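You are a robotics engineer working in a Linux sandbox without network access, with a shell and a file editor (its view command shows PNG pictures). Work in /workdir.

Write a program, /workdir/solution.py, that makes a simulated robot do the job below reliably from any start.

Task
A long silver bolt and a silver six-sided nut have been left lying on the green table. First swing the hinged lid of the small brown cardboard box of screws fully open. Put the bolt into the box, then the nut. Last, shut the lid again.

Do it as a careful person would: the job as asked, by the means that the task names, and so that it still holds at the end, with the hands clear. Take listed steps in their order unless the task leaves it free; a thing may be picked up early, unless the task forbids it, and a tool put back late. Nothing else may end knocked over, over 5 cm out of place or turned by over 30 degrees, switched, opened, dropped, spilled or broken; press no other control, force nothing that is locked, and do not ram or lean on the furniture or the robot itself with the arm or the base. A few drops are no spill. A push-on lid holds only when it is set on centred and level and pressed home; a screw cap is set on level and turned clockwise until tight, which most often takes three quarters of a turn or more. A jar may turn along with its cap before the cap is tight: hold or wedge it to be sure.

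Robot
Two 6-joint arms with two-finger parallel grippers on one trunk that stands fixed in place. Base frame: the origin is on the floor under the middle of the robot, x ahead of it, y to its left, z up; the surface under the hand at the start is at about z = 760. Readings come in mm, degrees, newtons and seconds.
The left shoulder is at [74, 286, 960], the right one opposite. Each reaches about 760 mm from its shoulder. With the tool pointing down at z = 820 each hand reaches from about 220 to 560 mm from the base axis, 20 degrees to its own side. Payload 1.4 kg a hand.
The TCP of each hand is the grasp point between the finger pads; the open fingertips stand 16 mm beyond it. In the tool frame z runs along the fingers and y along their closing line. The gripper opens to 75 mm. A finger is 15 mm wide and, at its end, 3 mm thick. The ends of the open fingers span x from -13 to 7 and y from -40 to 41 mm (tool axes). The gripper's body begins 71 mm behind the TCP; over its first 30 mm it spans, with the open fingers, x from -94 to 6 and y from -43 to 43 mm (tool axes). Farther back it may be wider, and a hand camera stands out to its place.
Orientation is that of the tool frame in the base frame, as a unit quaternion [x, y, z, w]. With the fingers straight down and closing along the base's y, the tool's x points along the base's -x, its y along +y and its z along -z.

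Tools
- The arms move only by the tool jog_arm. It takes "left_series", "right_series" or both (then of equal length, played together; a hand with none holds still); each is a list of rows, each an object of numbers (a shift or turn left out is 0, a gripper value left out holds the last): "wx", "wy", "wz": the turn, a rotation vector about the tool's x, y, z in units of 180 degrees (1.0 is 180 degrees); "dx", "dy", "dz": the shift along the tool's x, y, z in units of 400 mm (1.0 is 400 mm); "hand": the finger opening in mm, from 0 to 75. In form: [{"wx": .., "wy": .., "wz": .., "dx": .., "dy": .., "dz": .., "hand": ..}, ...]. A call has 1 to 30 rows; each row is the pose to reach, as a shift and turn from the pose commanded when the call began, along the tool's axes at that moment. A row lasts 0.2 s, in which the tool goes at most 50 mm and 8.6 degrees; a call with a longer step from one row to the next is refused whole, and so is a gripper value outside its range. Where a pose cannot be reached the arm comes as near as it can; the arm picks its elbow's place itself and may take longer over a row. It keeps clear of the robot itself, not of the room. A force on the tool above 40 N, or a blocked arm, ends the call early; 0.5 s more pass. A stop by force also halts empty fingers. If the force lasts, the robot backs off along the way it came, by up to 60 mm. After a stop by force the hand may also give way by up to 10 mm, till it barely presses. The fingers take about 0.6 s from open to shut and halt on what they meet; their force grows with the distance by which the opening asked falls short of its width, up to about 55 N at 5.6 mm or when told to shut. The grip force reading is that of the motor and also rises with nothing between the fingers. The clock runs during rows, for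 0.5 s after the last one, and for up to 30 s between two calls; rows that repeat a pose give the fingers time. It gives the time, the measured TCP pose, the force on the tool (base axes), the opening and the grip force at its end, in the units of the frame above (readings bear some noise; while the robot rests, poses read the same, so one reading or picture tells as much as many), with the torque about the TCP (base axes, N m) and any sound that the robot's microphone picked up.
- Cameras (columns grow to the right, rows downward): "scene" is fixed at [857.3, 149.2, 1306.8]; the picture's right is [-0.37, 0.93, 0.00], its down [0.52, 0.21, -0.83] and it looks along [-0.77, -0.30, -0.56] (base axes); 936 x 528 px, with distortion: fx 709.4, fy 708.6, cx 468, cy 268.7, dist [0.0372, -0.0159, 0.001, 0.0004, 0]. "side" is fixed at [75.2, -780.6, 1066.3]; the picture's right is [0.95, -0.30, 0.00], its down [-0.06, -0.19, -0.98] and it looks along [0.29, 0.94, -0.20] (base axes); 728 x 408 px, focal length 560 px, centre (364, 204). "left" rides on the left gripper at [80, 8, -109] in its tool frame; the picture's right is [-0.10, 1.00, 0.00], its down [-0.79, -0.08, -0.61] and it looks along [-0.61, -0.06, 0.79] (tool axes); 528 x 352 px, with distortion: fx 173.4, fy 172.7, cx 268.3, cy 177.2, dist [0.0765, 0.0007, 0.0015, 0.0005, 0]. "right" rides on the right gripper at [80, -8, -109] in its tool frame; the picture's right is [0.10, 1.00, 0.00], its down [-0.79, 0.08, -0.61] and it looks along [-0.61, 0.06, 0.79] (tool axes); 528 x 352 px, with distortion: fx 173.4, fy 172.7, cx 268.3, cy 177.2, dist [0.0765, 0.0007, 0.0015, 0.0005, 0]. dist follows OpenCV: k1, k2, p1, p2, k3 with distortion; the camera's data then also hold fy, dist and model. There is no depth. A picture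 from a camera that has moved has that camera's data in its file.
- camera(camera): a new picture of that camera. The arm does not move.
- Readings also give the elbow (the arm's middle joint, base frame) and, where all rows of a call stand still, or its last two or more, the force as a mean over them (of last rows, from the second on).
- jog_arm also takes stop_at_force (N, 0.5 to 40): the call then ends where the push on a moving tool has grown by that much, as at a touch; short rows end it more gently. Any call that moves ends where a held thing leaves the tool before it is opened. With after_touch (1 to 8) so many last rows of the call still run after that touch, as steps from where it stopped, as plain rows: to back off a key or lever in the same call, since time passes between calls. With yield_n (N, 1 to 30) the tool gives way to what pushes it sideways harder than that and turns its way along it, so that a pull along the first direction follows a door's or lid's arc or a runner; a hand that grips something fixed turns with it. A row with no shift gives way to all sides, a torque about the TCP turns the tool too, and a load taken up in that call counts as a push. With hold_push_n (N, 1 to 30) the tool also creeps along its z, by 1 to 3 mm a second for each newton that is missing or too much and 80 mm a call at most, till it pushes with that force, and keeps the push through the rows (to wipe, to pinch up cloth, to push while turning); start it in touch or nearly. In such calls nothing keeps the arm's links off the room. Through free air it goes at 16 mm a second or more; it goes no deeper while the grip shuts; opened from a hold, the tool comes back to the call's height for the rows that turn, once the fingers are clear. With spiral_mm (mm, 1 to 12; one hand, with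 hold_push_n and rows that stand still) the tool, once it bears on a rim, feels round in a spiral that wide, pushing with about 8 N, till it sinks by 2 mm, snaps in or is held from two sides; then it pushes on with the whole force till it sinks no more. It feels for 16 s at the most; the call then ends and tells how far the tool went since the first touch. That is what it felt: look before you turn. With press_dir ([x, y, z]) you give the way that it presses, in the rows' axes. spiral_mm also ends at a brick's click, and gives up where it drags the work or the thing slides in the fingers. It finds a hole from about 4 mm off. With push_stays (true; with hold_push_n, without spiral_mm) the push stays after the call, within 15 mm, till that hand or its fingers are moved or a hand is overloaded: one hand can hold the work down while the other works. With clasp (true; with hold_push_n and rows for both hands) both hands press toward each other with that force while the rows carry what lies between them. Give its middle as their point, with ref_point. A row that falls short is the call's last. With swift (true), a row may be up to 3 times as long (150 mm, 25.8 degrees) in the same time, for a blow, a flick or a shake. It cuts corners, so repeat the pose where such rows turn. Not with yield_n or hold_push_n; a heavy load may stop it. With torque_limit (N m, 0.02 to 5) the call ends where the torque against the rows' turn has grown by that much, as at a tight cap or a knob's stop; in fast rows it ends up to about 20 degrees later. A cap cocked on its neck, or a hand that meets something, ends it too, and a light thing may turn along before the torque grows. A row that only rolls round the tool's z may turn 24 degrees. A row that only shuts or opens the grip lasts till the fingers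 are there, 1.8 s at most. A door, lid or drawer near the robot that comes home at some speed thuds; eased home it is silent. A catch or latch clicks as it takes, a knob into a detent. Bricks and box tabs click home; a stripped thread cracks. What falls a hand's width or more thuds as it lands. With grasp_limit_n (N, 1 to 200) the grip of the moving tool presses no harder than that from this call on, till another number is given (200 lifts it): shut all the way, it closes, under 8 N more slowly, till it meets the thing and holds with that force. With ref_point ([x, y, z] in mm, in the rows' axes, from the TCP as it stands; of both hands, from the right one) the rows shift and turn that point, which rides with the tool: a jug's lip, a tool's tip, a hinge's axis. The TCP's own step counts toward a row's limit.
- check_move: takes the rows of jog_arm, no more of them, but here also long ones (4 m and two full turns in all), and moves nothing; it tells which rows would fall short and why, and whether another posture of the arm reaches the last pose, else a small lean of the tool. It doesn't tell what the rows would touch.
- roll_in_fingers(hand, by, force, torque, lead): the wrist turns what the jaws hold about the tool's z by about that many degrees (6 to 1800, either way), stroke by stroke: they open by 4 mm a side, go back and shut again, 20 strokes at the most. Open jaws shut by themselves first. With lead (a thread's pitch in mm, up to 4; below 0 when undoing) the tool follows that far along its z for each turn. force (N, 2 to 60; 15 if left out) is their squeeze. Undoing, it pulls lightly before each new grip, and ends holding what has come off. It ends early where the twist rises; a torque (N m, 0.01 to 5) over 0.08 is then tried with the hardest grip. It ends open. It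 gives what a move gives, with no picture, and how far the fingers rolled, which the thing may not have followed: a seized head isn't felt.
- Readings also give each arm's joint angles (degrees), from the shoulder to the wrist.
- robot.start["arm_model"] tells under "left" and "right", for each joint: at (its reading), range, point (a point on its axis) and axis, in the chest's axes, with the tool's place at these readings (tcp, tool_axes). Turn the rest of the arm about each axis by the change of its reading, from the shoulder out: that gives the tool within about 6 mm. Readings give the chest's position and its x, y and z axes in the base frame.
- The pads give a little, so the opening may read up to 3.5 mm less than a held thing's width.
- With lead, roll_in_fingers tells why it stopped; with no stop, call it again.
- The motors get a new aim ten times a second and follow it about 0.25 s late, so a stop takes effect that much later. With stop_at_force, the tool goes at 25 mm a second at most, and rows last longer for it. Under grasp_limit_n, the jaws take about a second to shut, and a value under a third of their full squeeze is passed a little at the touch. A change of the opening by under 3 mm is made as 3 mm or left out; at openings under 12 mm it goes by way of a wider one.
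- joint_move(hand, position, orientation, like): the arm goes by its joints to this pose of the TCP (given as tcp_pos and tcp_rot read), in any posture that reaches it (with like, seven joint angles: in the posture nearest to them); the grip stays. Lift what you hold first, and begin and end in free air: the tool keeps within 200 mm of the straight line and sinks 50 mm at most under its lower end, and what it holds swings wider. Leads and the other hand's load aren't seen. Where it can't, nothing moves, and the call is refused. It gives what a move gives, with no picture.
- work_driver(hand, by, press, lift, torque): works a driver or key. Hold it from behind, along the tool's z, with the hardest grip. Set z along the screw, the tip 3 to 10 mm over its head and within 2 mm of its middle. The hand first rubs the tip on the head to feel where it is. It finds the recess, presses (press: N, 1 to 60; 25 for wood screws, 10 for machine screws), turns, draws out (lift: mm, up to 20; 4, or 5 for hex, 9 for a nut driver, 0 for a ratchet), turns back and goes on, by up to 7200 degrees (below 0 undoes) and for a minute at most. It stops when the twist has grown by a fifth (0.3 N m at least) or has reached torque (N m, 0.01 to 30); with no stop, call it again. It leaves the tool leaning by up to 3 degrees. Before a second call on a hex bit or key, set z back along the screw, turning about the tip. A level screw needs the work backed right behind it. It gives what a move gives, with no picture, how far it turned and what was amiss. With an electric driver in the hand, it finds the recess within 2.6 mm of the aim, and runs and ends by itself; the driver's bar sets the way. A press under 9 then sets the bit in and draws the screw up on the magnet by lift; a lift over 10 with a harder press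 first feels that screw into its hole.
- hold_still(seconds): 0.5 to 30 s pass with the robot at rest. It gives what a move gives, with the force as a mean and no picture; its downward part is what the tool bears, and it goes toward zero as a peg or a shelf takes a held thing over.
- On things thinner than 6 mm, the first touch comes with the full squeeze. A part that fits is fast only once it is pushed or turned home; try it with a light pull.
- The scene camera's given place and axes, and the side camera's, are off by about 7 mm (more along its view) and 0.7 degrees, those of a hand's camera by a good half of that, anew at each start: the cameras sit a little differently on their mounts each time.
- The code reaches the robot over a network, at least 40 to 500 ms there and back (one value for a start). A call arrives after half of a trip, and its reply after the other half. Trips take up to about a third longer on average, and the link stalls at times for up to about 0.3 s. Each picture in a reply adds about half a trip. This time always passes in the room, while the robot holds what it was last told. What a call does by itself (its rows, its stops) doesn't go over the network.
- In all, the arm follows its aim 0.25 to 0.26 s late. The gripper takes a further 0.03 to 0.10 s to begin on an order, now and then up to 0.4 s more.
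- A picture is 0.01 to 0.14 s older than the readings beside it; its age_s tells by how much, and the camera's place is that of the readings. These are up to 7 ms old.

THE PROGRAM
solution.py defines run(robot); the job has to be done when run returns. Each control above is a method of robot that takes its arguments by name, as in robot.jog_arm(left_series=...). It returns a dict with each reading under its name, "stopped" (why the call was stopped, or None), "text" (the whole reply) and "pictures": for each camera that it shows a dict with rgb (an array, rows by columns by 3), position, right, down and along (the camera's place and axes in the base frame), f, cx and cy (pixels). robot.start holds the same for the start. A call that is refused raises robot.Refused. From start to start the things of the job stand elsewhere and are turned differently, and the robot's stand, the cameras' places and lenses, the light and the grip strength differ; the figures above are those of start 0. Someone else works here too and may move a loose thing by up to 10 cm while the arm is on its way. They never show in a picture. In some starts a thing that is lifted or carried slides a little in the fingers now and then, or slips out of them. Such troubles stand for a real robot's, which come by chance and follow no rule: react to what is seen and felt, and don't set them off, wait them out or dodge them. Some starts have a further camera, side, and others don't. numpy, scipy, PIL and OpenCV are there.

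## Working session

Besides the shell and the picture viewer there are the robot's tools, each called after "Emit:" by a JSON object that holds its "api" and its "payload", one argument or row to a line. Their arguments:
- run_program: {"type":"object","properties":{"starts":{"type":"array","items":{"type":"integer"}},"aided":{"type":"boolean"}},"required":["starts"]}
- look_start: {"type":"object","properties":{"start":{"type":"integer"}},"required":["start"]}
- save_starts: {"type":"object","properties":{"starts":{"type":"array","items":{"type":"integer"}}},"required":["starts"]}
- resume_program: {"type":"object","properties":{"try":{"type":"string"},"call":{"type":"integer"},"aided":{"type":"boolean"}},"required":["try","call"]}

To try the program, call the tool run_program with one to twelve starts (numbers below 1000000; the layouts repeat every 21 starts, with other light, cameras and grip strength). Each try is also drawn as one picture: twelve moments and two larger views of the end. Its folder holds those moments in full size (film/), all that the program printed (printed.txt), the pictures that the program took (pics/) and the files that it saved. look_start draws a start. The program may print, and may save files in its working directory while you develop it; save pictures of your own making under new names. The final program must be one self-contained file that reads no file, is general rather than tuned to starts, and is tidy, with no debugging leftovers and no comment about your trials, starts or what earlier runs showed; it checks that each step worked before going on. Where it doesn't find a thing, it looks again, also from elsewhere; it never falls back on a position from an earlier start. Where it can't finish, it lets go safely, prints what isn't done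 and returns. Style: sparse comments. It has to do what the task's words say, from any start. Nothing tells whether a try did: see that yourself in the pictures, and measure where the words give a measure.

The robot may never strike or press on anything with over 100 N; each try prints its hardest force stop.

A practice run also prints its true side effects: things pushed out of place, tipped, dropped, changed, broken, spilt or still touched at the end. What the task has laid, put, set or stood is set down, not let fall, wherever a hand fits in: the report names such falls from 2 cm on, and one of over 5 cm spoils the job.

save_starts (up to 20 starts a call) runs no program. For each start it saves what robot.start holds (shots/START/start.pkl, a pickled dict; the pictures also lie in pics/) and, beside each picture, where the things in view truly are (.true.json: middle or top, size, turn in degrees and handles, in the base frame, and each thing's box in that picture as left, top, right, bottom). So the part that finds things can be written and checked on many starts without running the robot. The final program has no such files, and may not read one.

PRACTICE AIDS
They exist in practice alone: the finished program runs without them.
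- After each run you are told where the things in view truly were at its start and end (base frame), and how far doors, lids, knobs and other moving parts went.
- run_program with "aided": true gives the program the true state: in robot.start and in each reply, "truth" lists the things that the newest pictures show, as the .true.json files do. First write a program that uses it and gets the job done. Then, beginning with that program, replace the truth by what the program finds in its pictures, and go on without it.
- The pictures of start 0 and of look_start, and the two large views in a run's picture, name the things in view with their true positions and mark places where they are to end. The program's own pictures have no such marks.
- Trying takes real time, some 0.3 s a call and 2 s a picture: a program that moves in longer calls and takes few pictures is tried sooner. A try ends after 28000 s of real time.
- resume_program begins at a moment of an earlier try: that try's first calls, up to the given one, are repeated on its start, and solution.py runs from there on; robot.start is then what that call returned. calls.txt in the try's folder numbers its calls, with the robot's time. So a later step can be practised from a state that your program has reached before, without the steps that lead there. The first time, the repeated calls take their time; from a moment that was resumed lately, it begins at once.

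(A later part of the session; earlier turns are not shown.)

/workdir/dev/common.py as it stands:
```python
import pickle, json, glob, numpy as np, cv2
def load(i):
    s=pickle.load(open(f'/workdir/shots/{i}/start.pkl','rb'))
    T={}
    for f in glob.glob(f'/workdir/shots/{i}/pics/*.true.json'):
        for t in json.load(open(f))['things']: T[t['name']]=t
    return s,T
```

View /workdir/dev/m0.png

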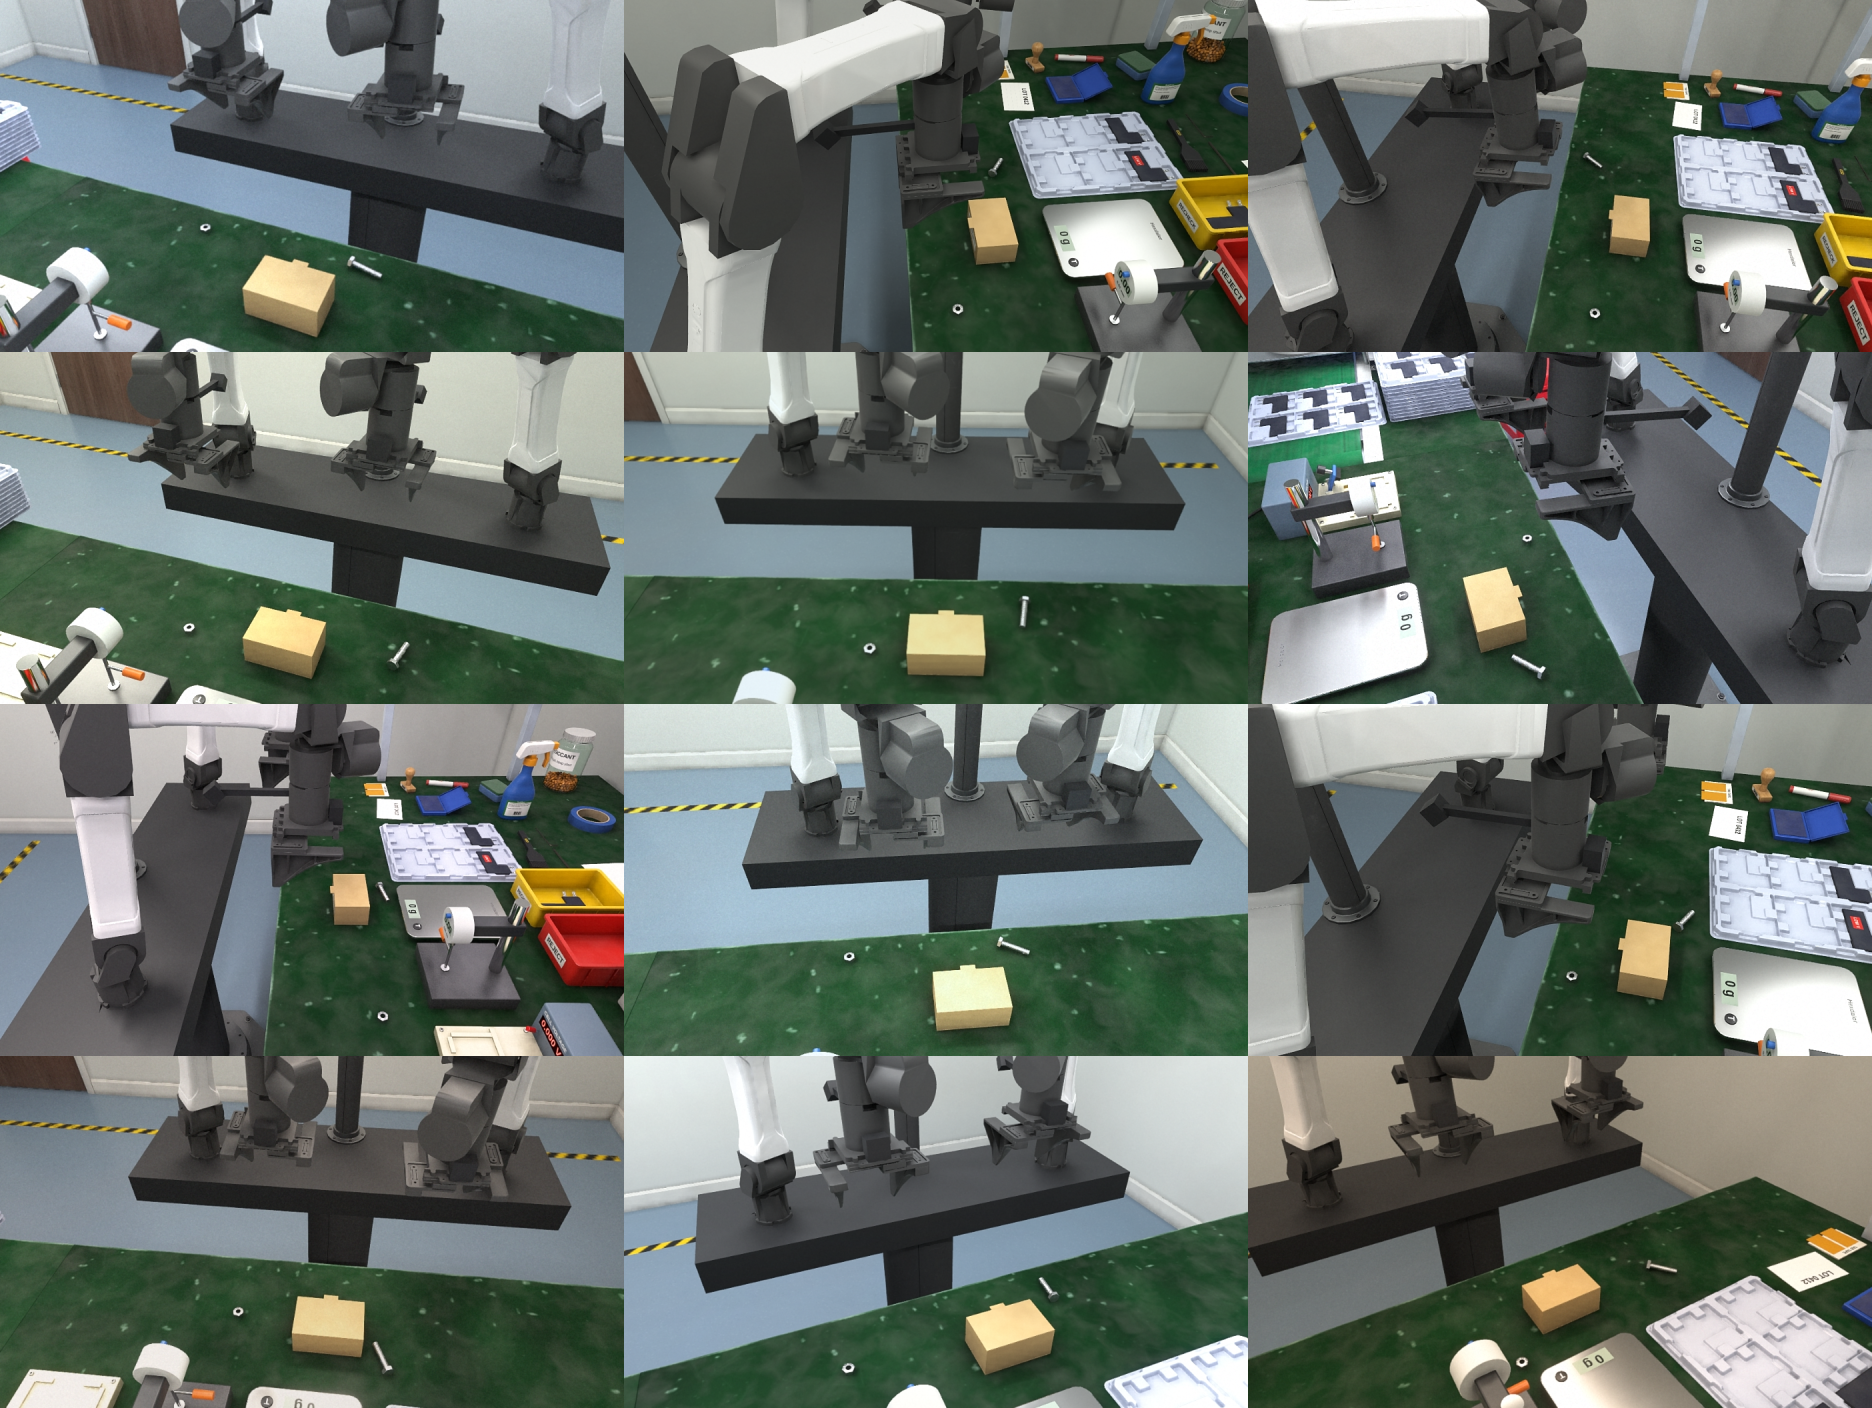

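View /workdir/dev/m1.png

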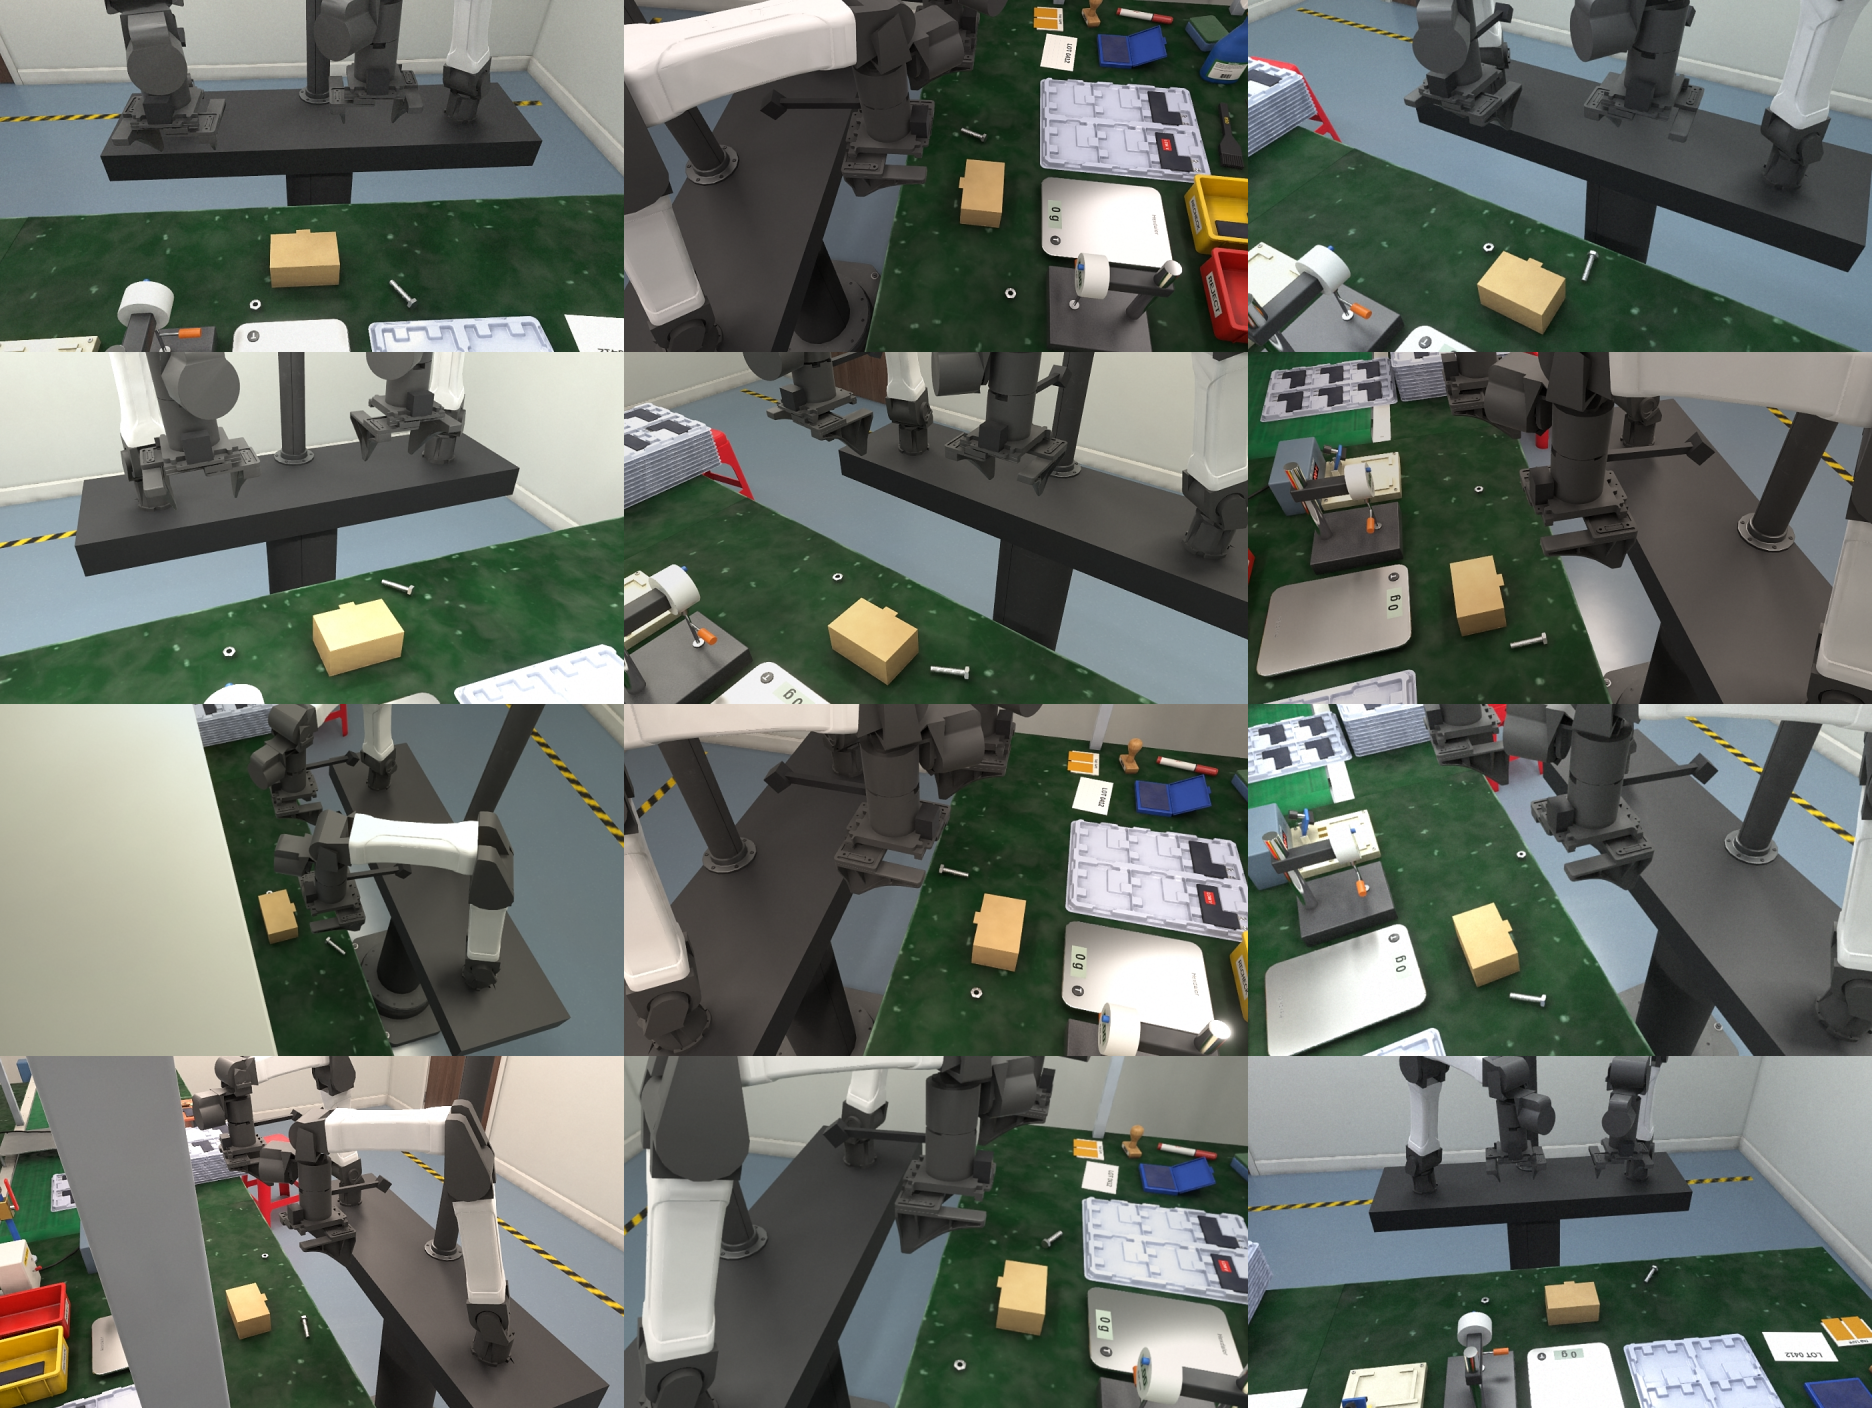

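```bash
cd /workdir/dev; python3 -c "
from common import *
import json
ims=[]
for i,c in [(0,'side'),(1,'side'),(2,'side'),(5,'side'),(5,'scene'),(19,'scene'),(12,'scene'),(20,'scene'),(0,'left'),(3,'left'),(12,'left'),(12,'right')]:
    s,T=load(i)
    t=[t for t in json.load(open(f'../shots/{i}/pics/000_{c}.true.json'))['things'] if t['name']=='box of screws'][0]['box']
    cx,cy=(t[0]+t[2])//2,(t[1]+t[3])//2-5
    r=int(max(t[2]-t[0],t[3]-t[1])*0.7)
    im=cv2.getRectSubPix(s['pictures'][c]['rgb'][:,:,::-1].copy(),(2*r,2*r),(cx,cy))
    ims.append(cv2.resize(im,(450,450),interpolation=cv2.INTER_CUBIC))
cv2.imwrite('m0.png',np.vstack([np.hstack(ims[r*4:r*4+4]) for r in range(3)]))
ims=[cv2.resize(load(i)[0]['pictures'][c]['rgb'][:,:,::-1],None,fx=1.8,fy=1.8,interpolation=cv2.INTER_CUBIC) for i,c in [(0,'left'),(0,'right'),(12,'left'),(11,'right')]]
cv2.imwrite('m1.png',np.vstack([np.hstack(ims[r*2:r*2+2]) for r in range(2)]))
ims=[cv2.resize(load(i)[0]['pictures'][c]['rgb'][:,:,::-1],(936,528),interpolation=cv2.INTER_CUBIC) for i,c in [(1,'side'),(2,'side'),(3,'side'),(4,'side'),(5,'side'),(6,'side')]]
cv2.imwrite('m2.png',np.vstack([np.hstack(ims[r*2:r*2+2]) for r in range(3)]))
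"
```

```text
Traceback (most recent call last):
  File "<string>", line 7, in <module>
    t=[t for t in json.load(open(f'../shots/{i}/pics/000_{c}.true.json'))['things'] if t['name']=='box of screws'][0]['box']
      ~~~~~~~~~~~~~~~~~~~~~~~~~~~~~~~~~~~~~~~~~~~~~~~~~~~~~~~~~~~~~~~~~~~~~~~~~~~~~~~~~~~~~~~~~~~~~~~~~~~~~~~~~~~~~~~^^^^^^^
KeyError: 'box'
```

View /workdir/dev/m0.png

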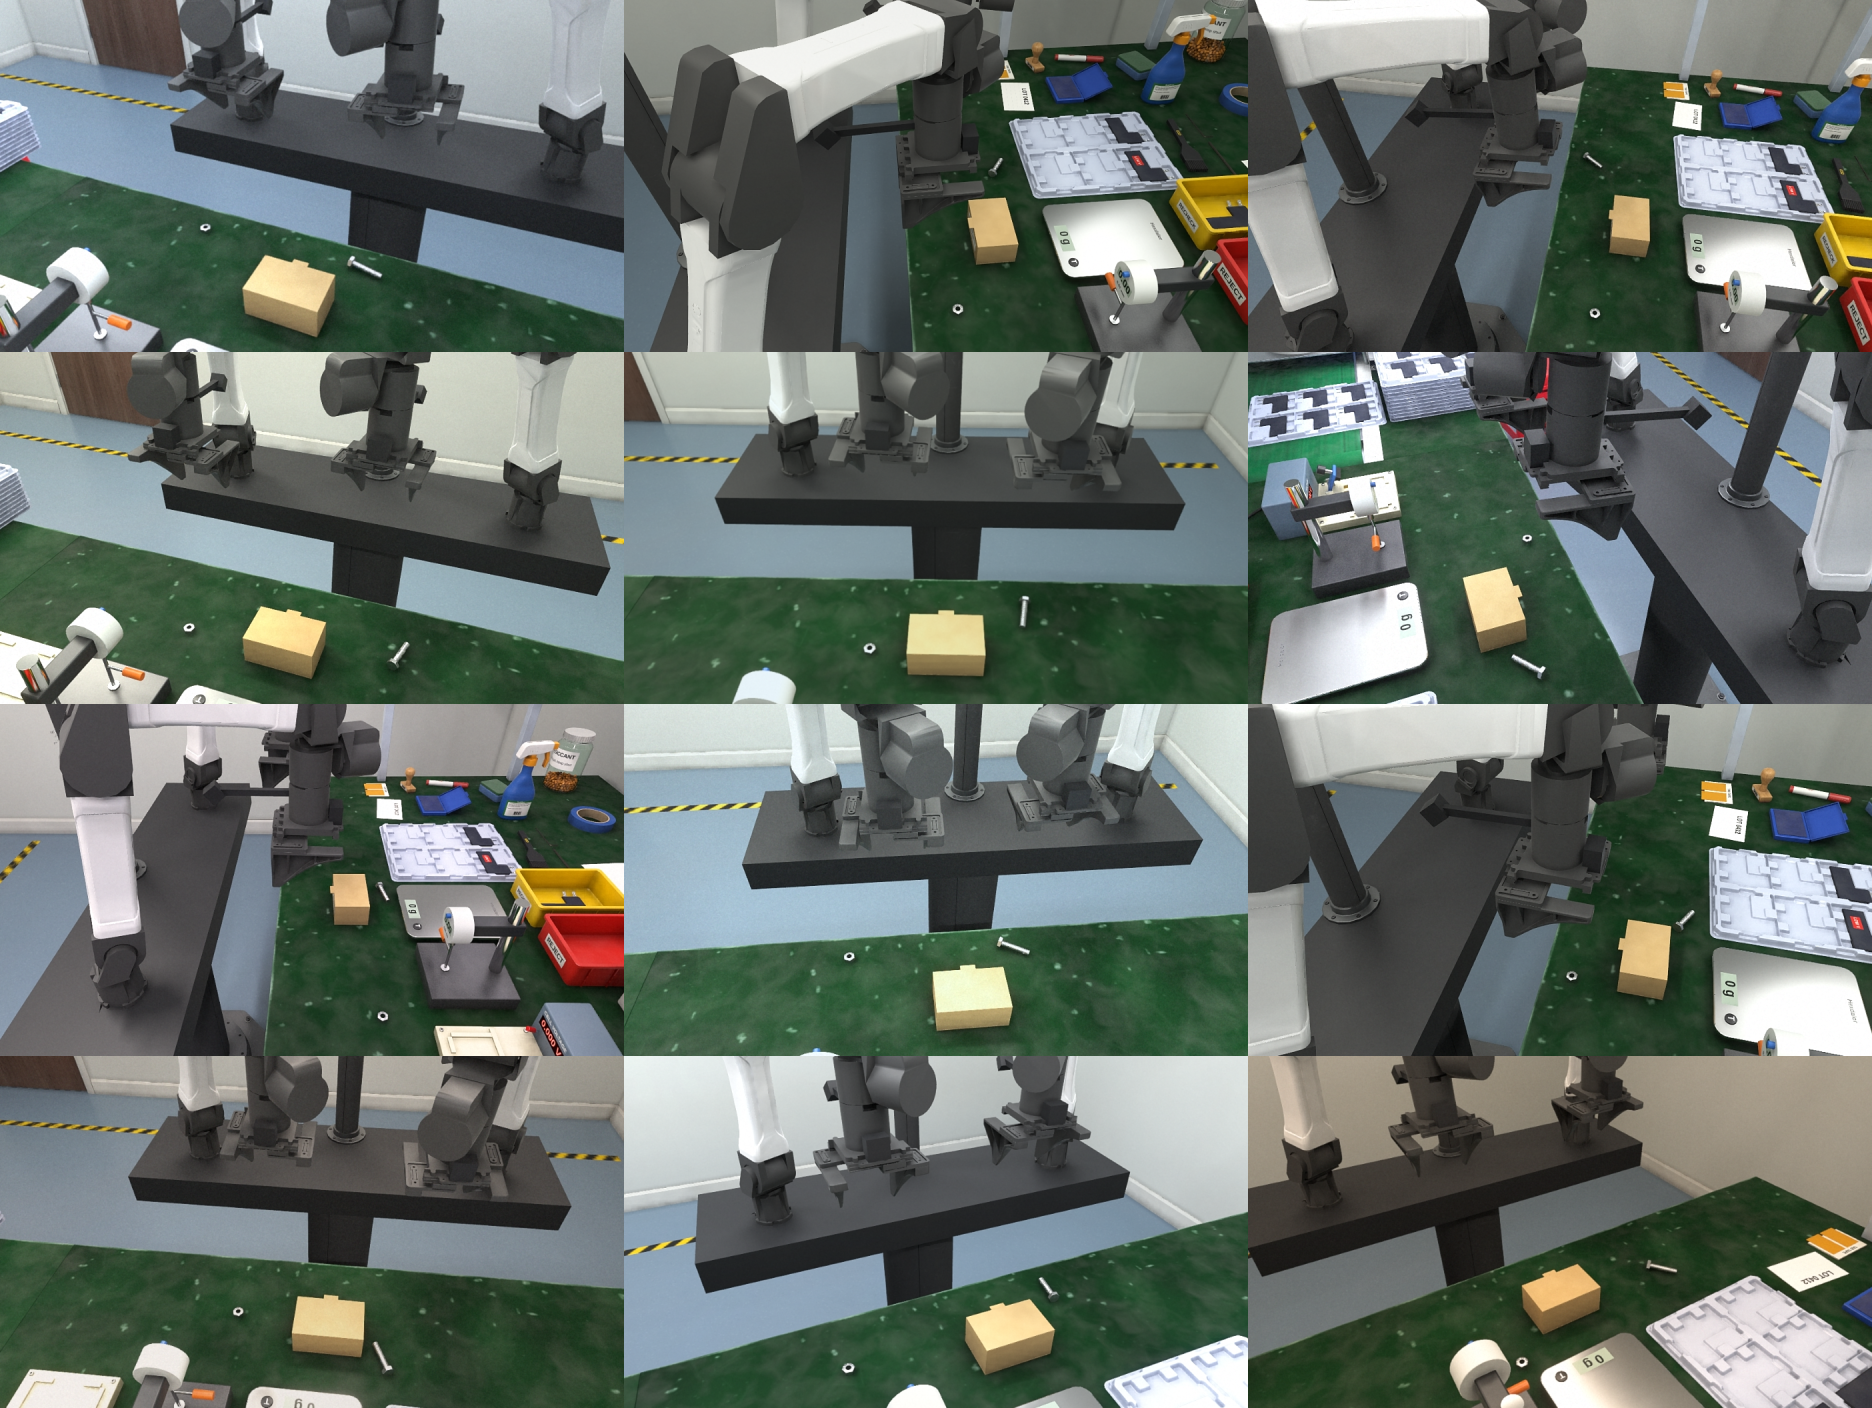

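View /workdir/dev/m1.png

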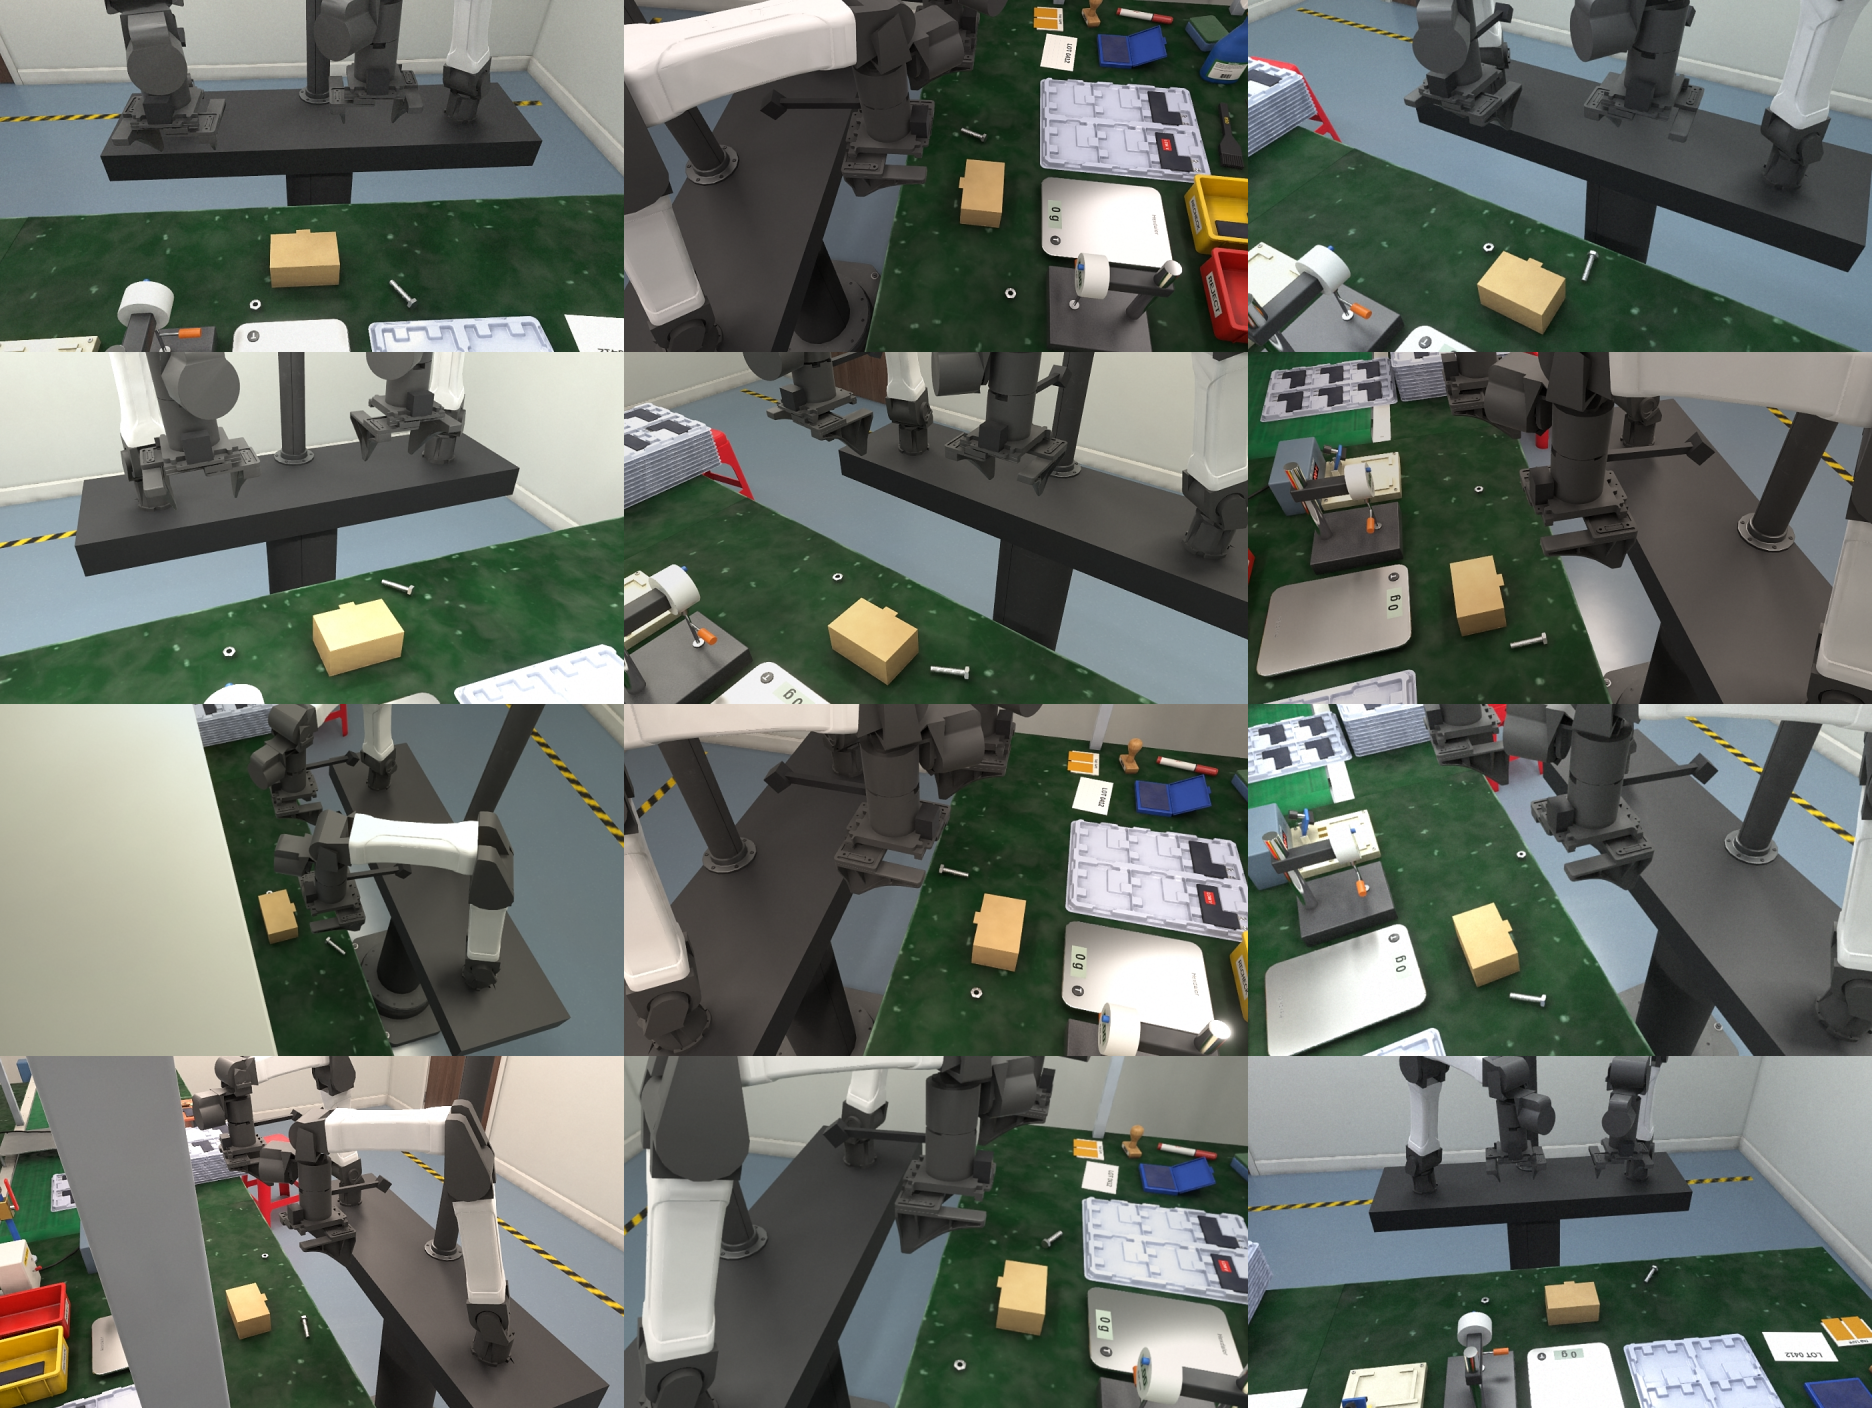

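View /workdir/dev/m2.png

```text
The path /workdir/dev/m2.png does not exist. Please provide a valid path.
```

```bash
cd /workdir/dev; cat >> common.py <<'E'
def proj(p,X):
    X=np.atleast_2d(np.asarray(X,float))-p['position']
    x=X@p['right']/(X@p['along']); y=X@p['down']/(X@p['along'])
    k=np.asarray(p.get('dist',[0]*5),float); r2=x*x+y*y
    d=1+k[0]*r2+k[1]*r2*r2+k[4]*r2**3
    xd=x*d+2*k[2]*x*y+k[3]*(r2+2*x*x); yd=y*d+k[2]*(r2+2*y*y)+2*k[3]*x*y
    return np.c_[p['f']*xd+p['cx'],p.get('fy',p['f'])*yd+p['cy']]
def crop(p,X,mm,size=450):
    u=proj(p,X)[0]; r=mm*p['f']/((np.asarray(X)-p['position'])@p['along'])
    s=size/(2*r)
    M=np.array([[s,0,size/2-s*u[0]],[0,s,size/2-s*u[1]]])
    return cv2.warpAffine(p['rgb'][:,:,::-1].copy(),M,(size,size),flags=cv2.INTER_CUBIC)
def grid(ims,n):
    ims=list(ims)
    while len(ims)%n: ims.append(np.zeros_like(ims[0]))
    return np.vstack([np.hstack(ims[r:r+n]) for r in range(0,len(ims),n)])
E
python3 -c "
from common import *
ims=[]
for i,c in [(0,'side'),(1,'side'),(2,'side'),(5,'side'),(5,'scene'),(19,'scene'),(12,'scene'),(20,'scene'),(0,'left'),(3,'left'),(12,'left'),(12,'right')]:
    s,T=load(i)
    ims.append(crop(s['pictures'][c],T['box of screws']['centre'],85,400))
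cv2.imwrite('a0.png',grid(ims,4))
ims=[cv2.resize(load(i)[0]['pictures'][c]['rgb'][:,:,::-1],None,fx=1.5,fy=1.5,interpolation=cv2.INTER_CUBIC) for i,c in [(0,'left'),(0,'right'),(12,'left'),(11,'right')]]
cv2.imwrite('a1.png',grid(ims,2))
ims=[cv2.resize(load(i)[0]['pictures'][c]['rgb'][:,:,::-1],(728,408),interpolation=cv2.INTER_CUBIC) for i,c in [(1,'side'),(2,'side'),(3,'side'),(4,'side'),(5,'side'),(6,'side')]]
cv2.imwrite('a2.png',grid(ims,2))
"
```

```text
(no output)
```

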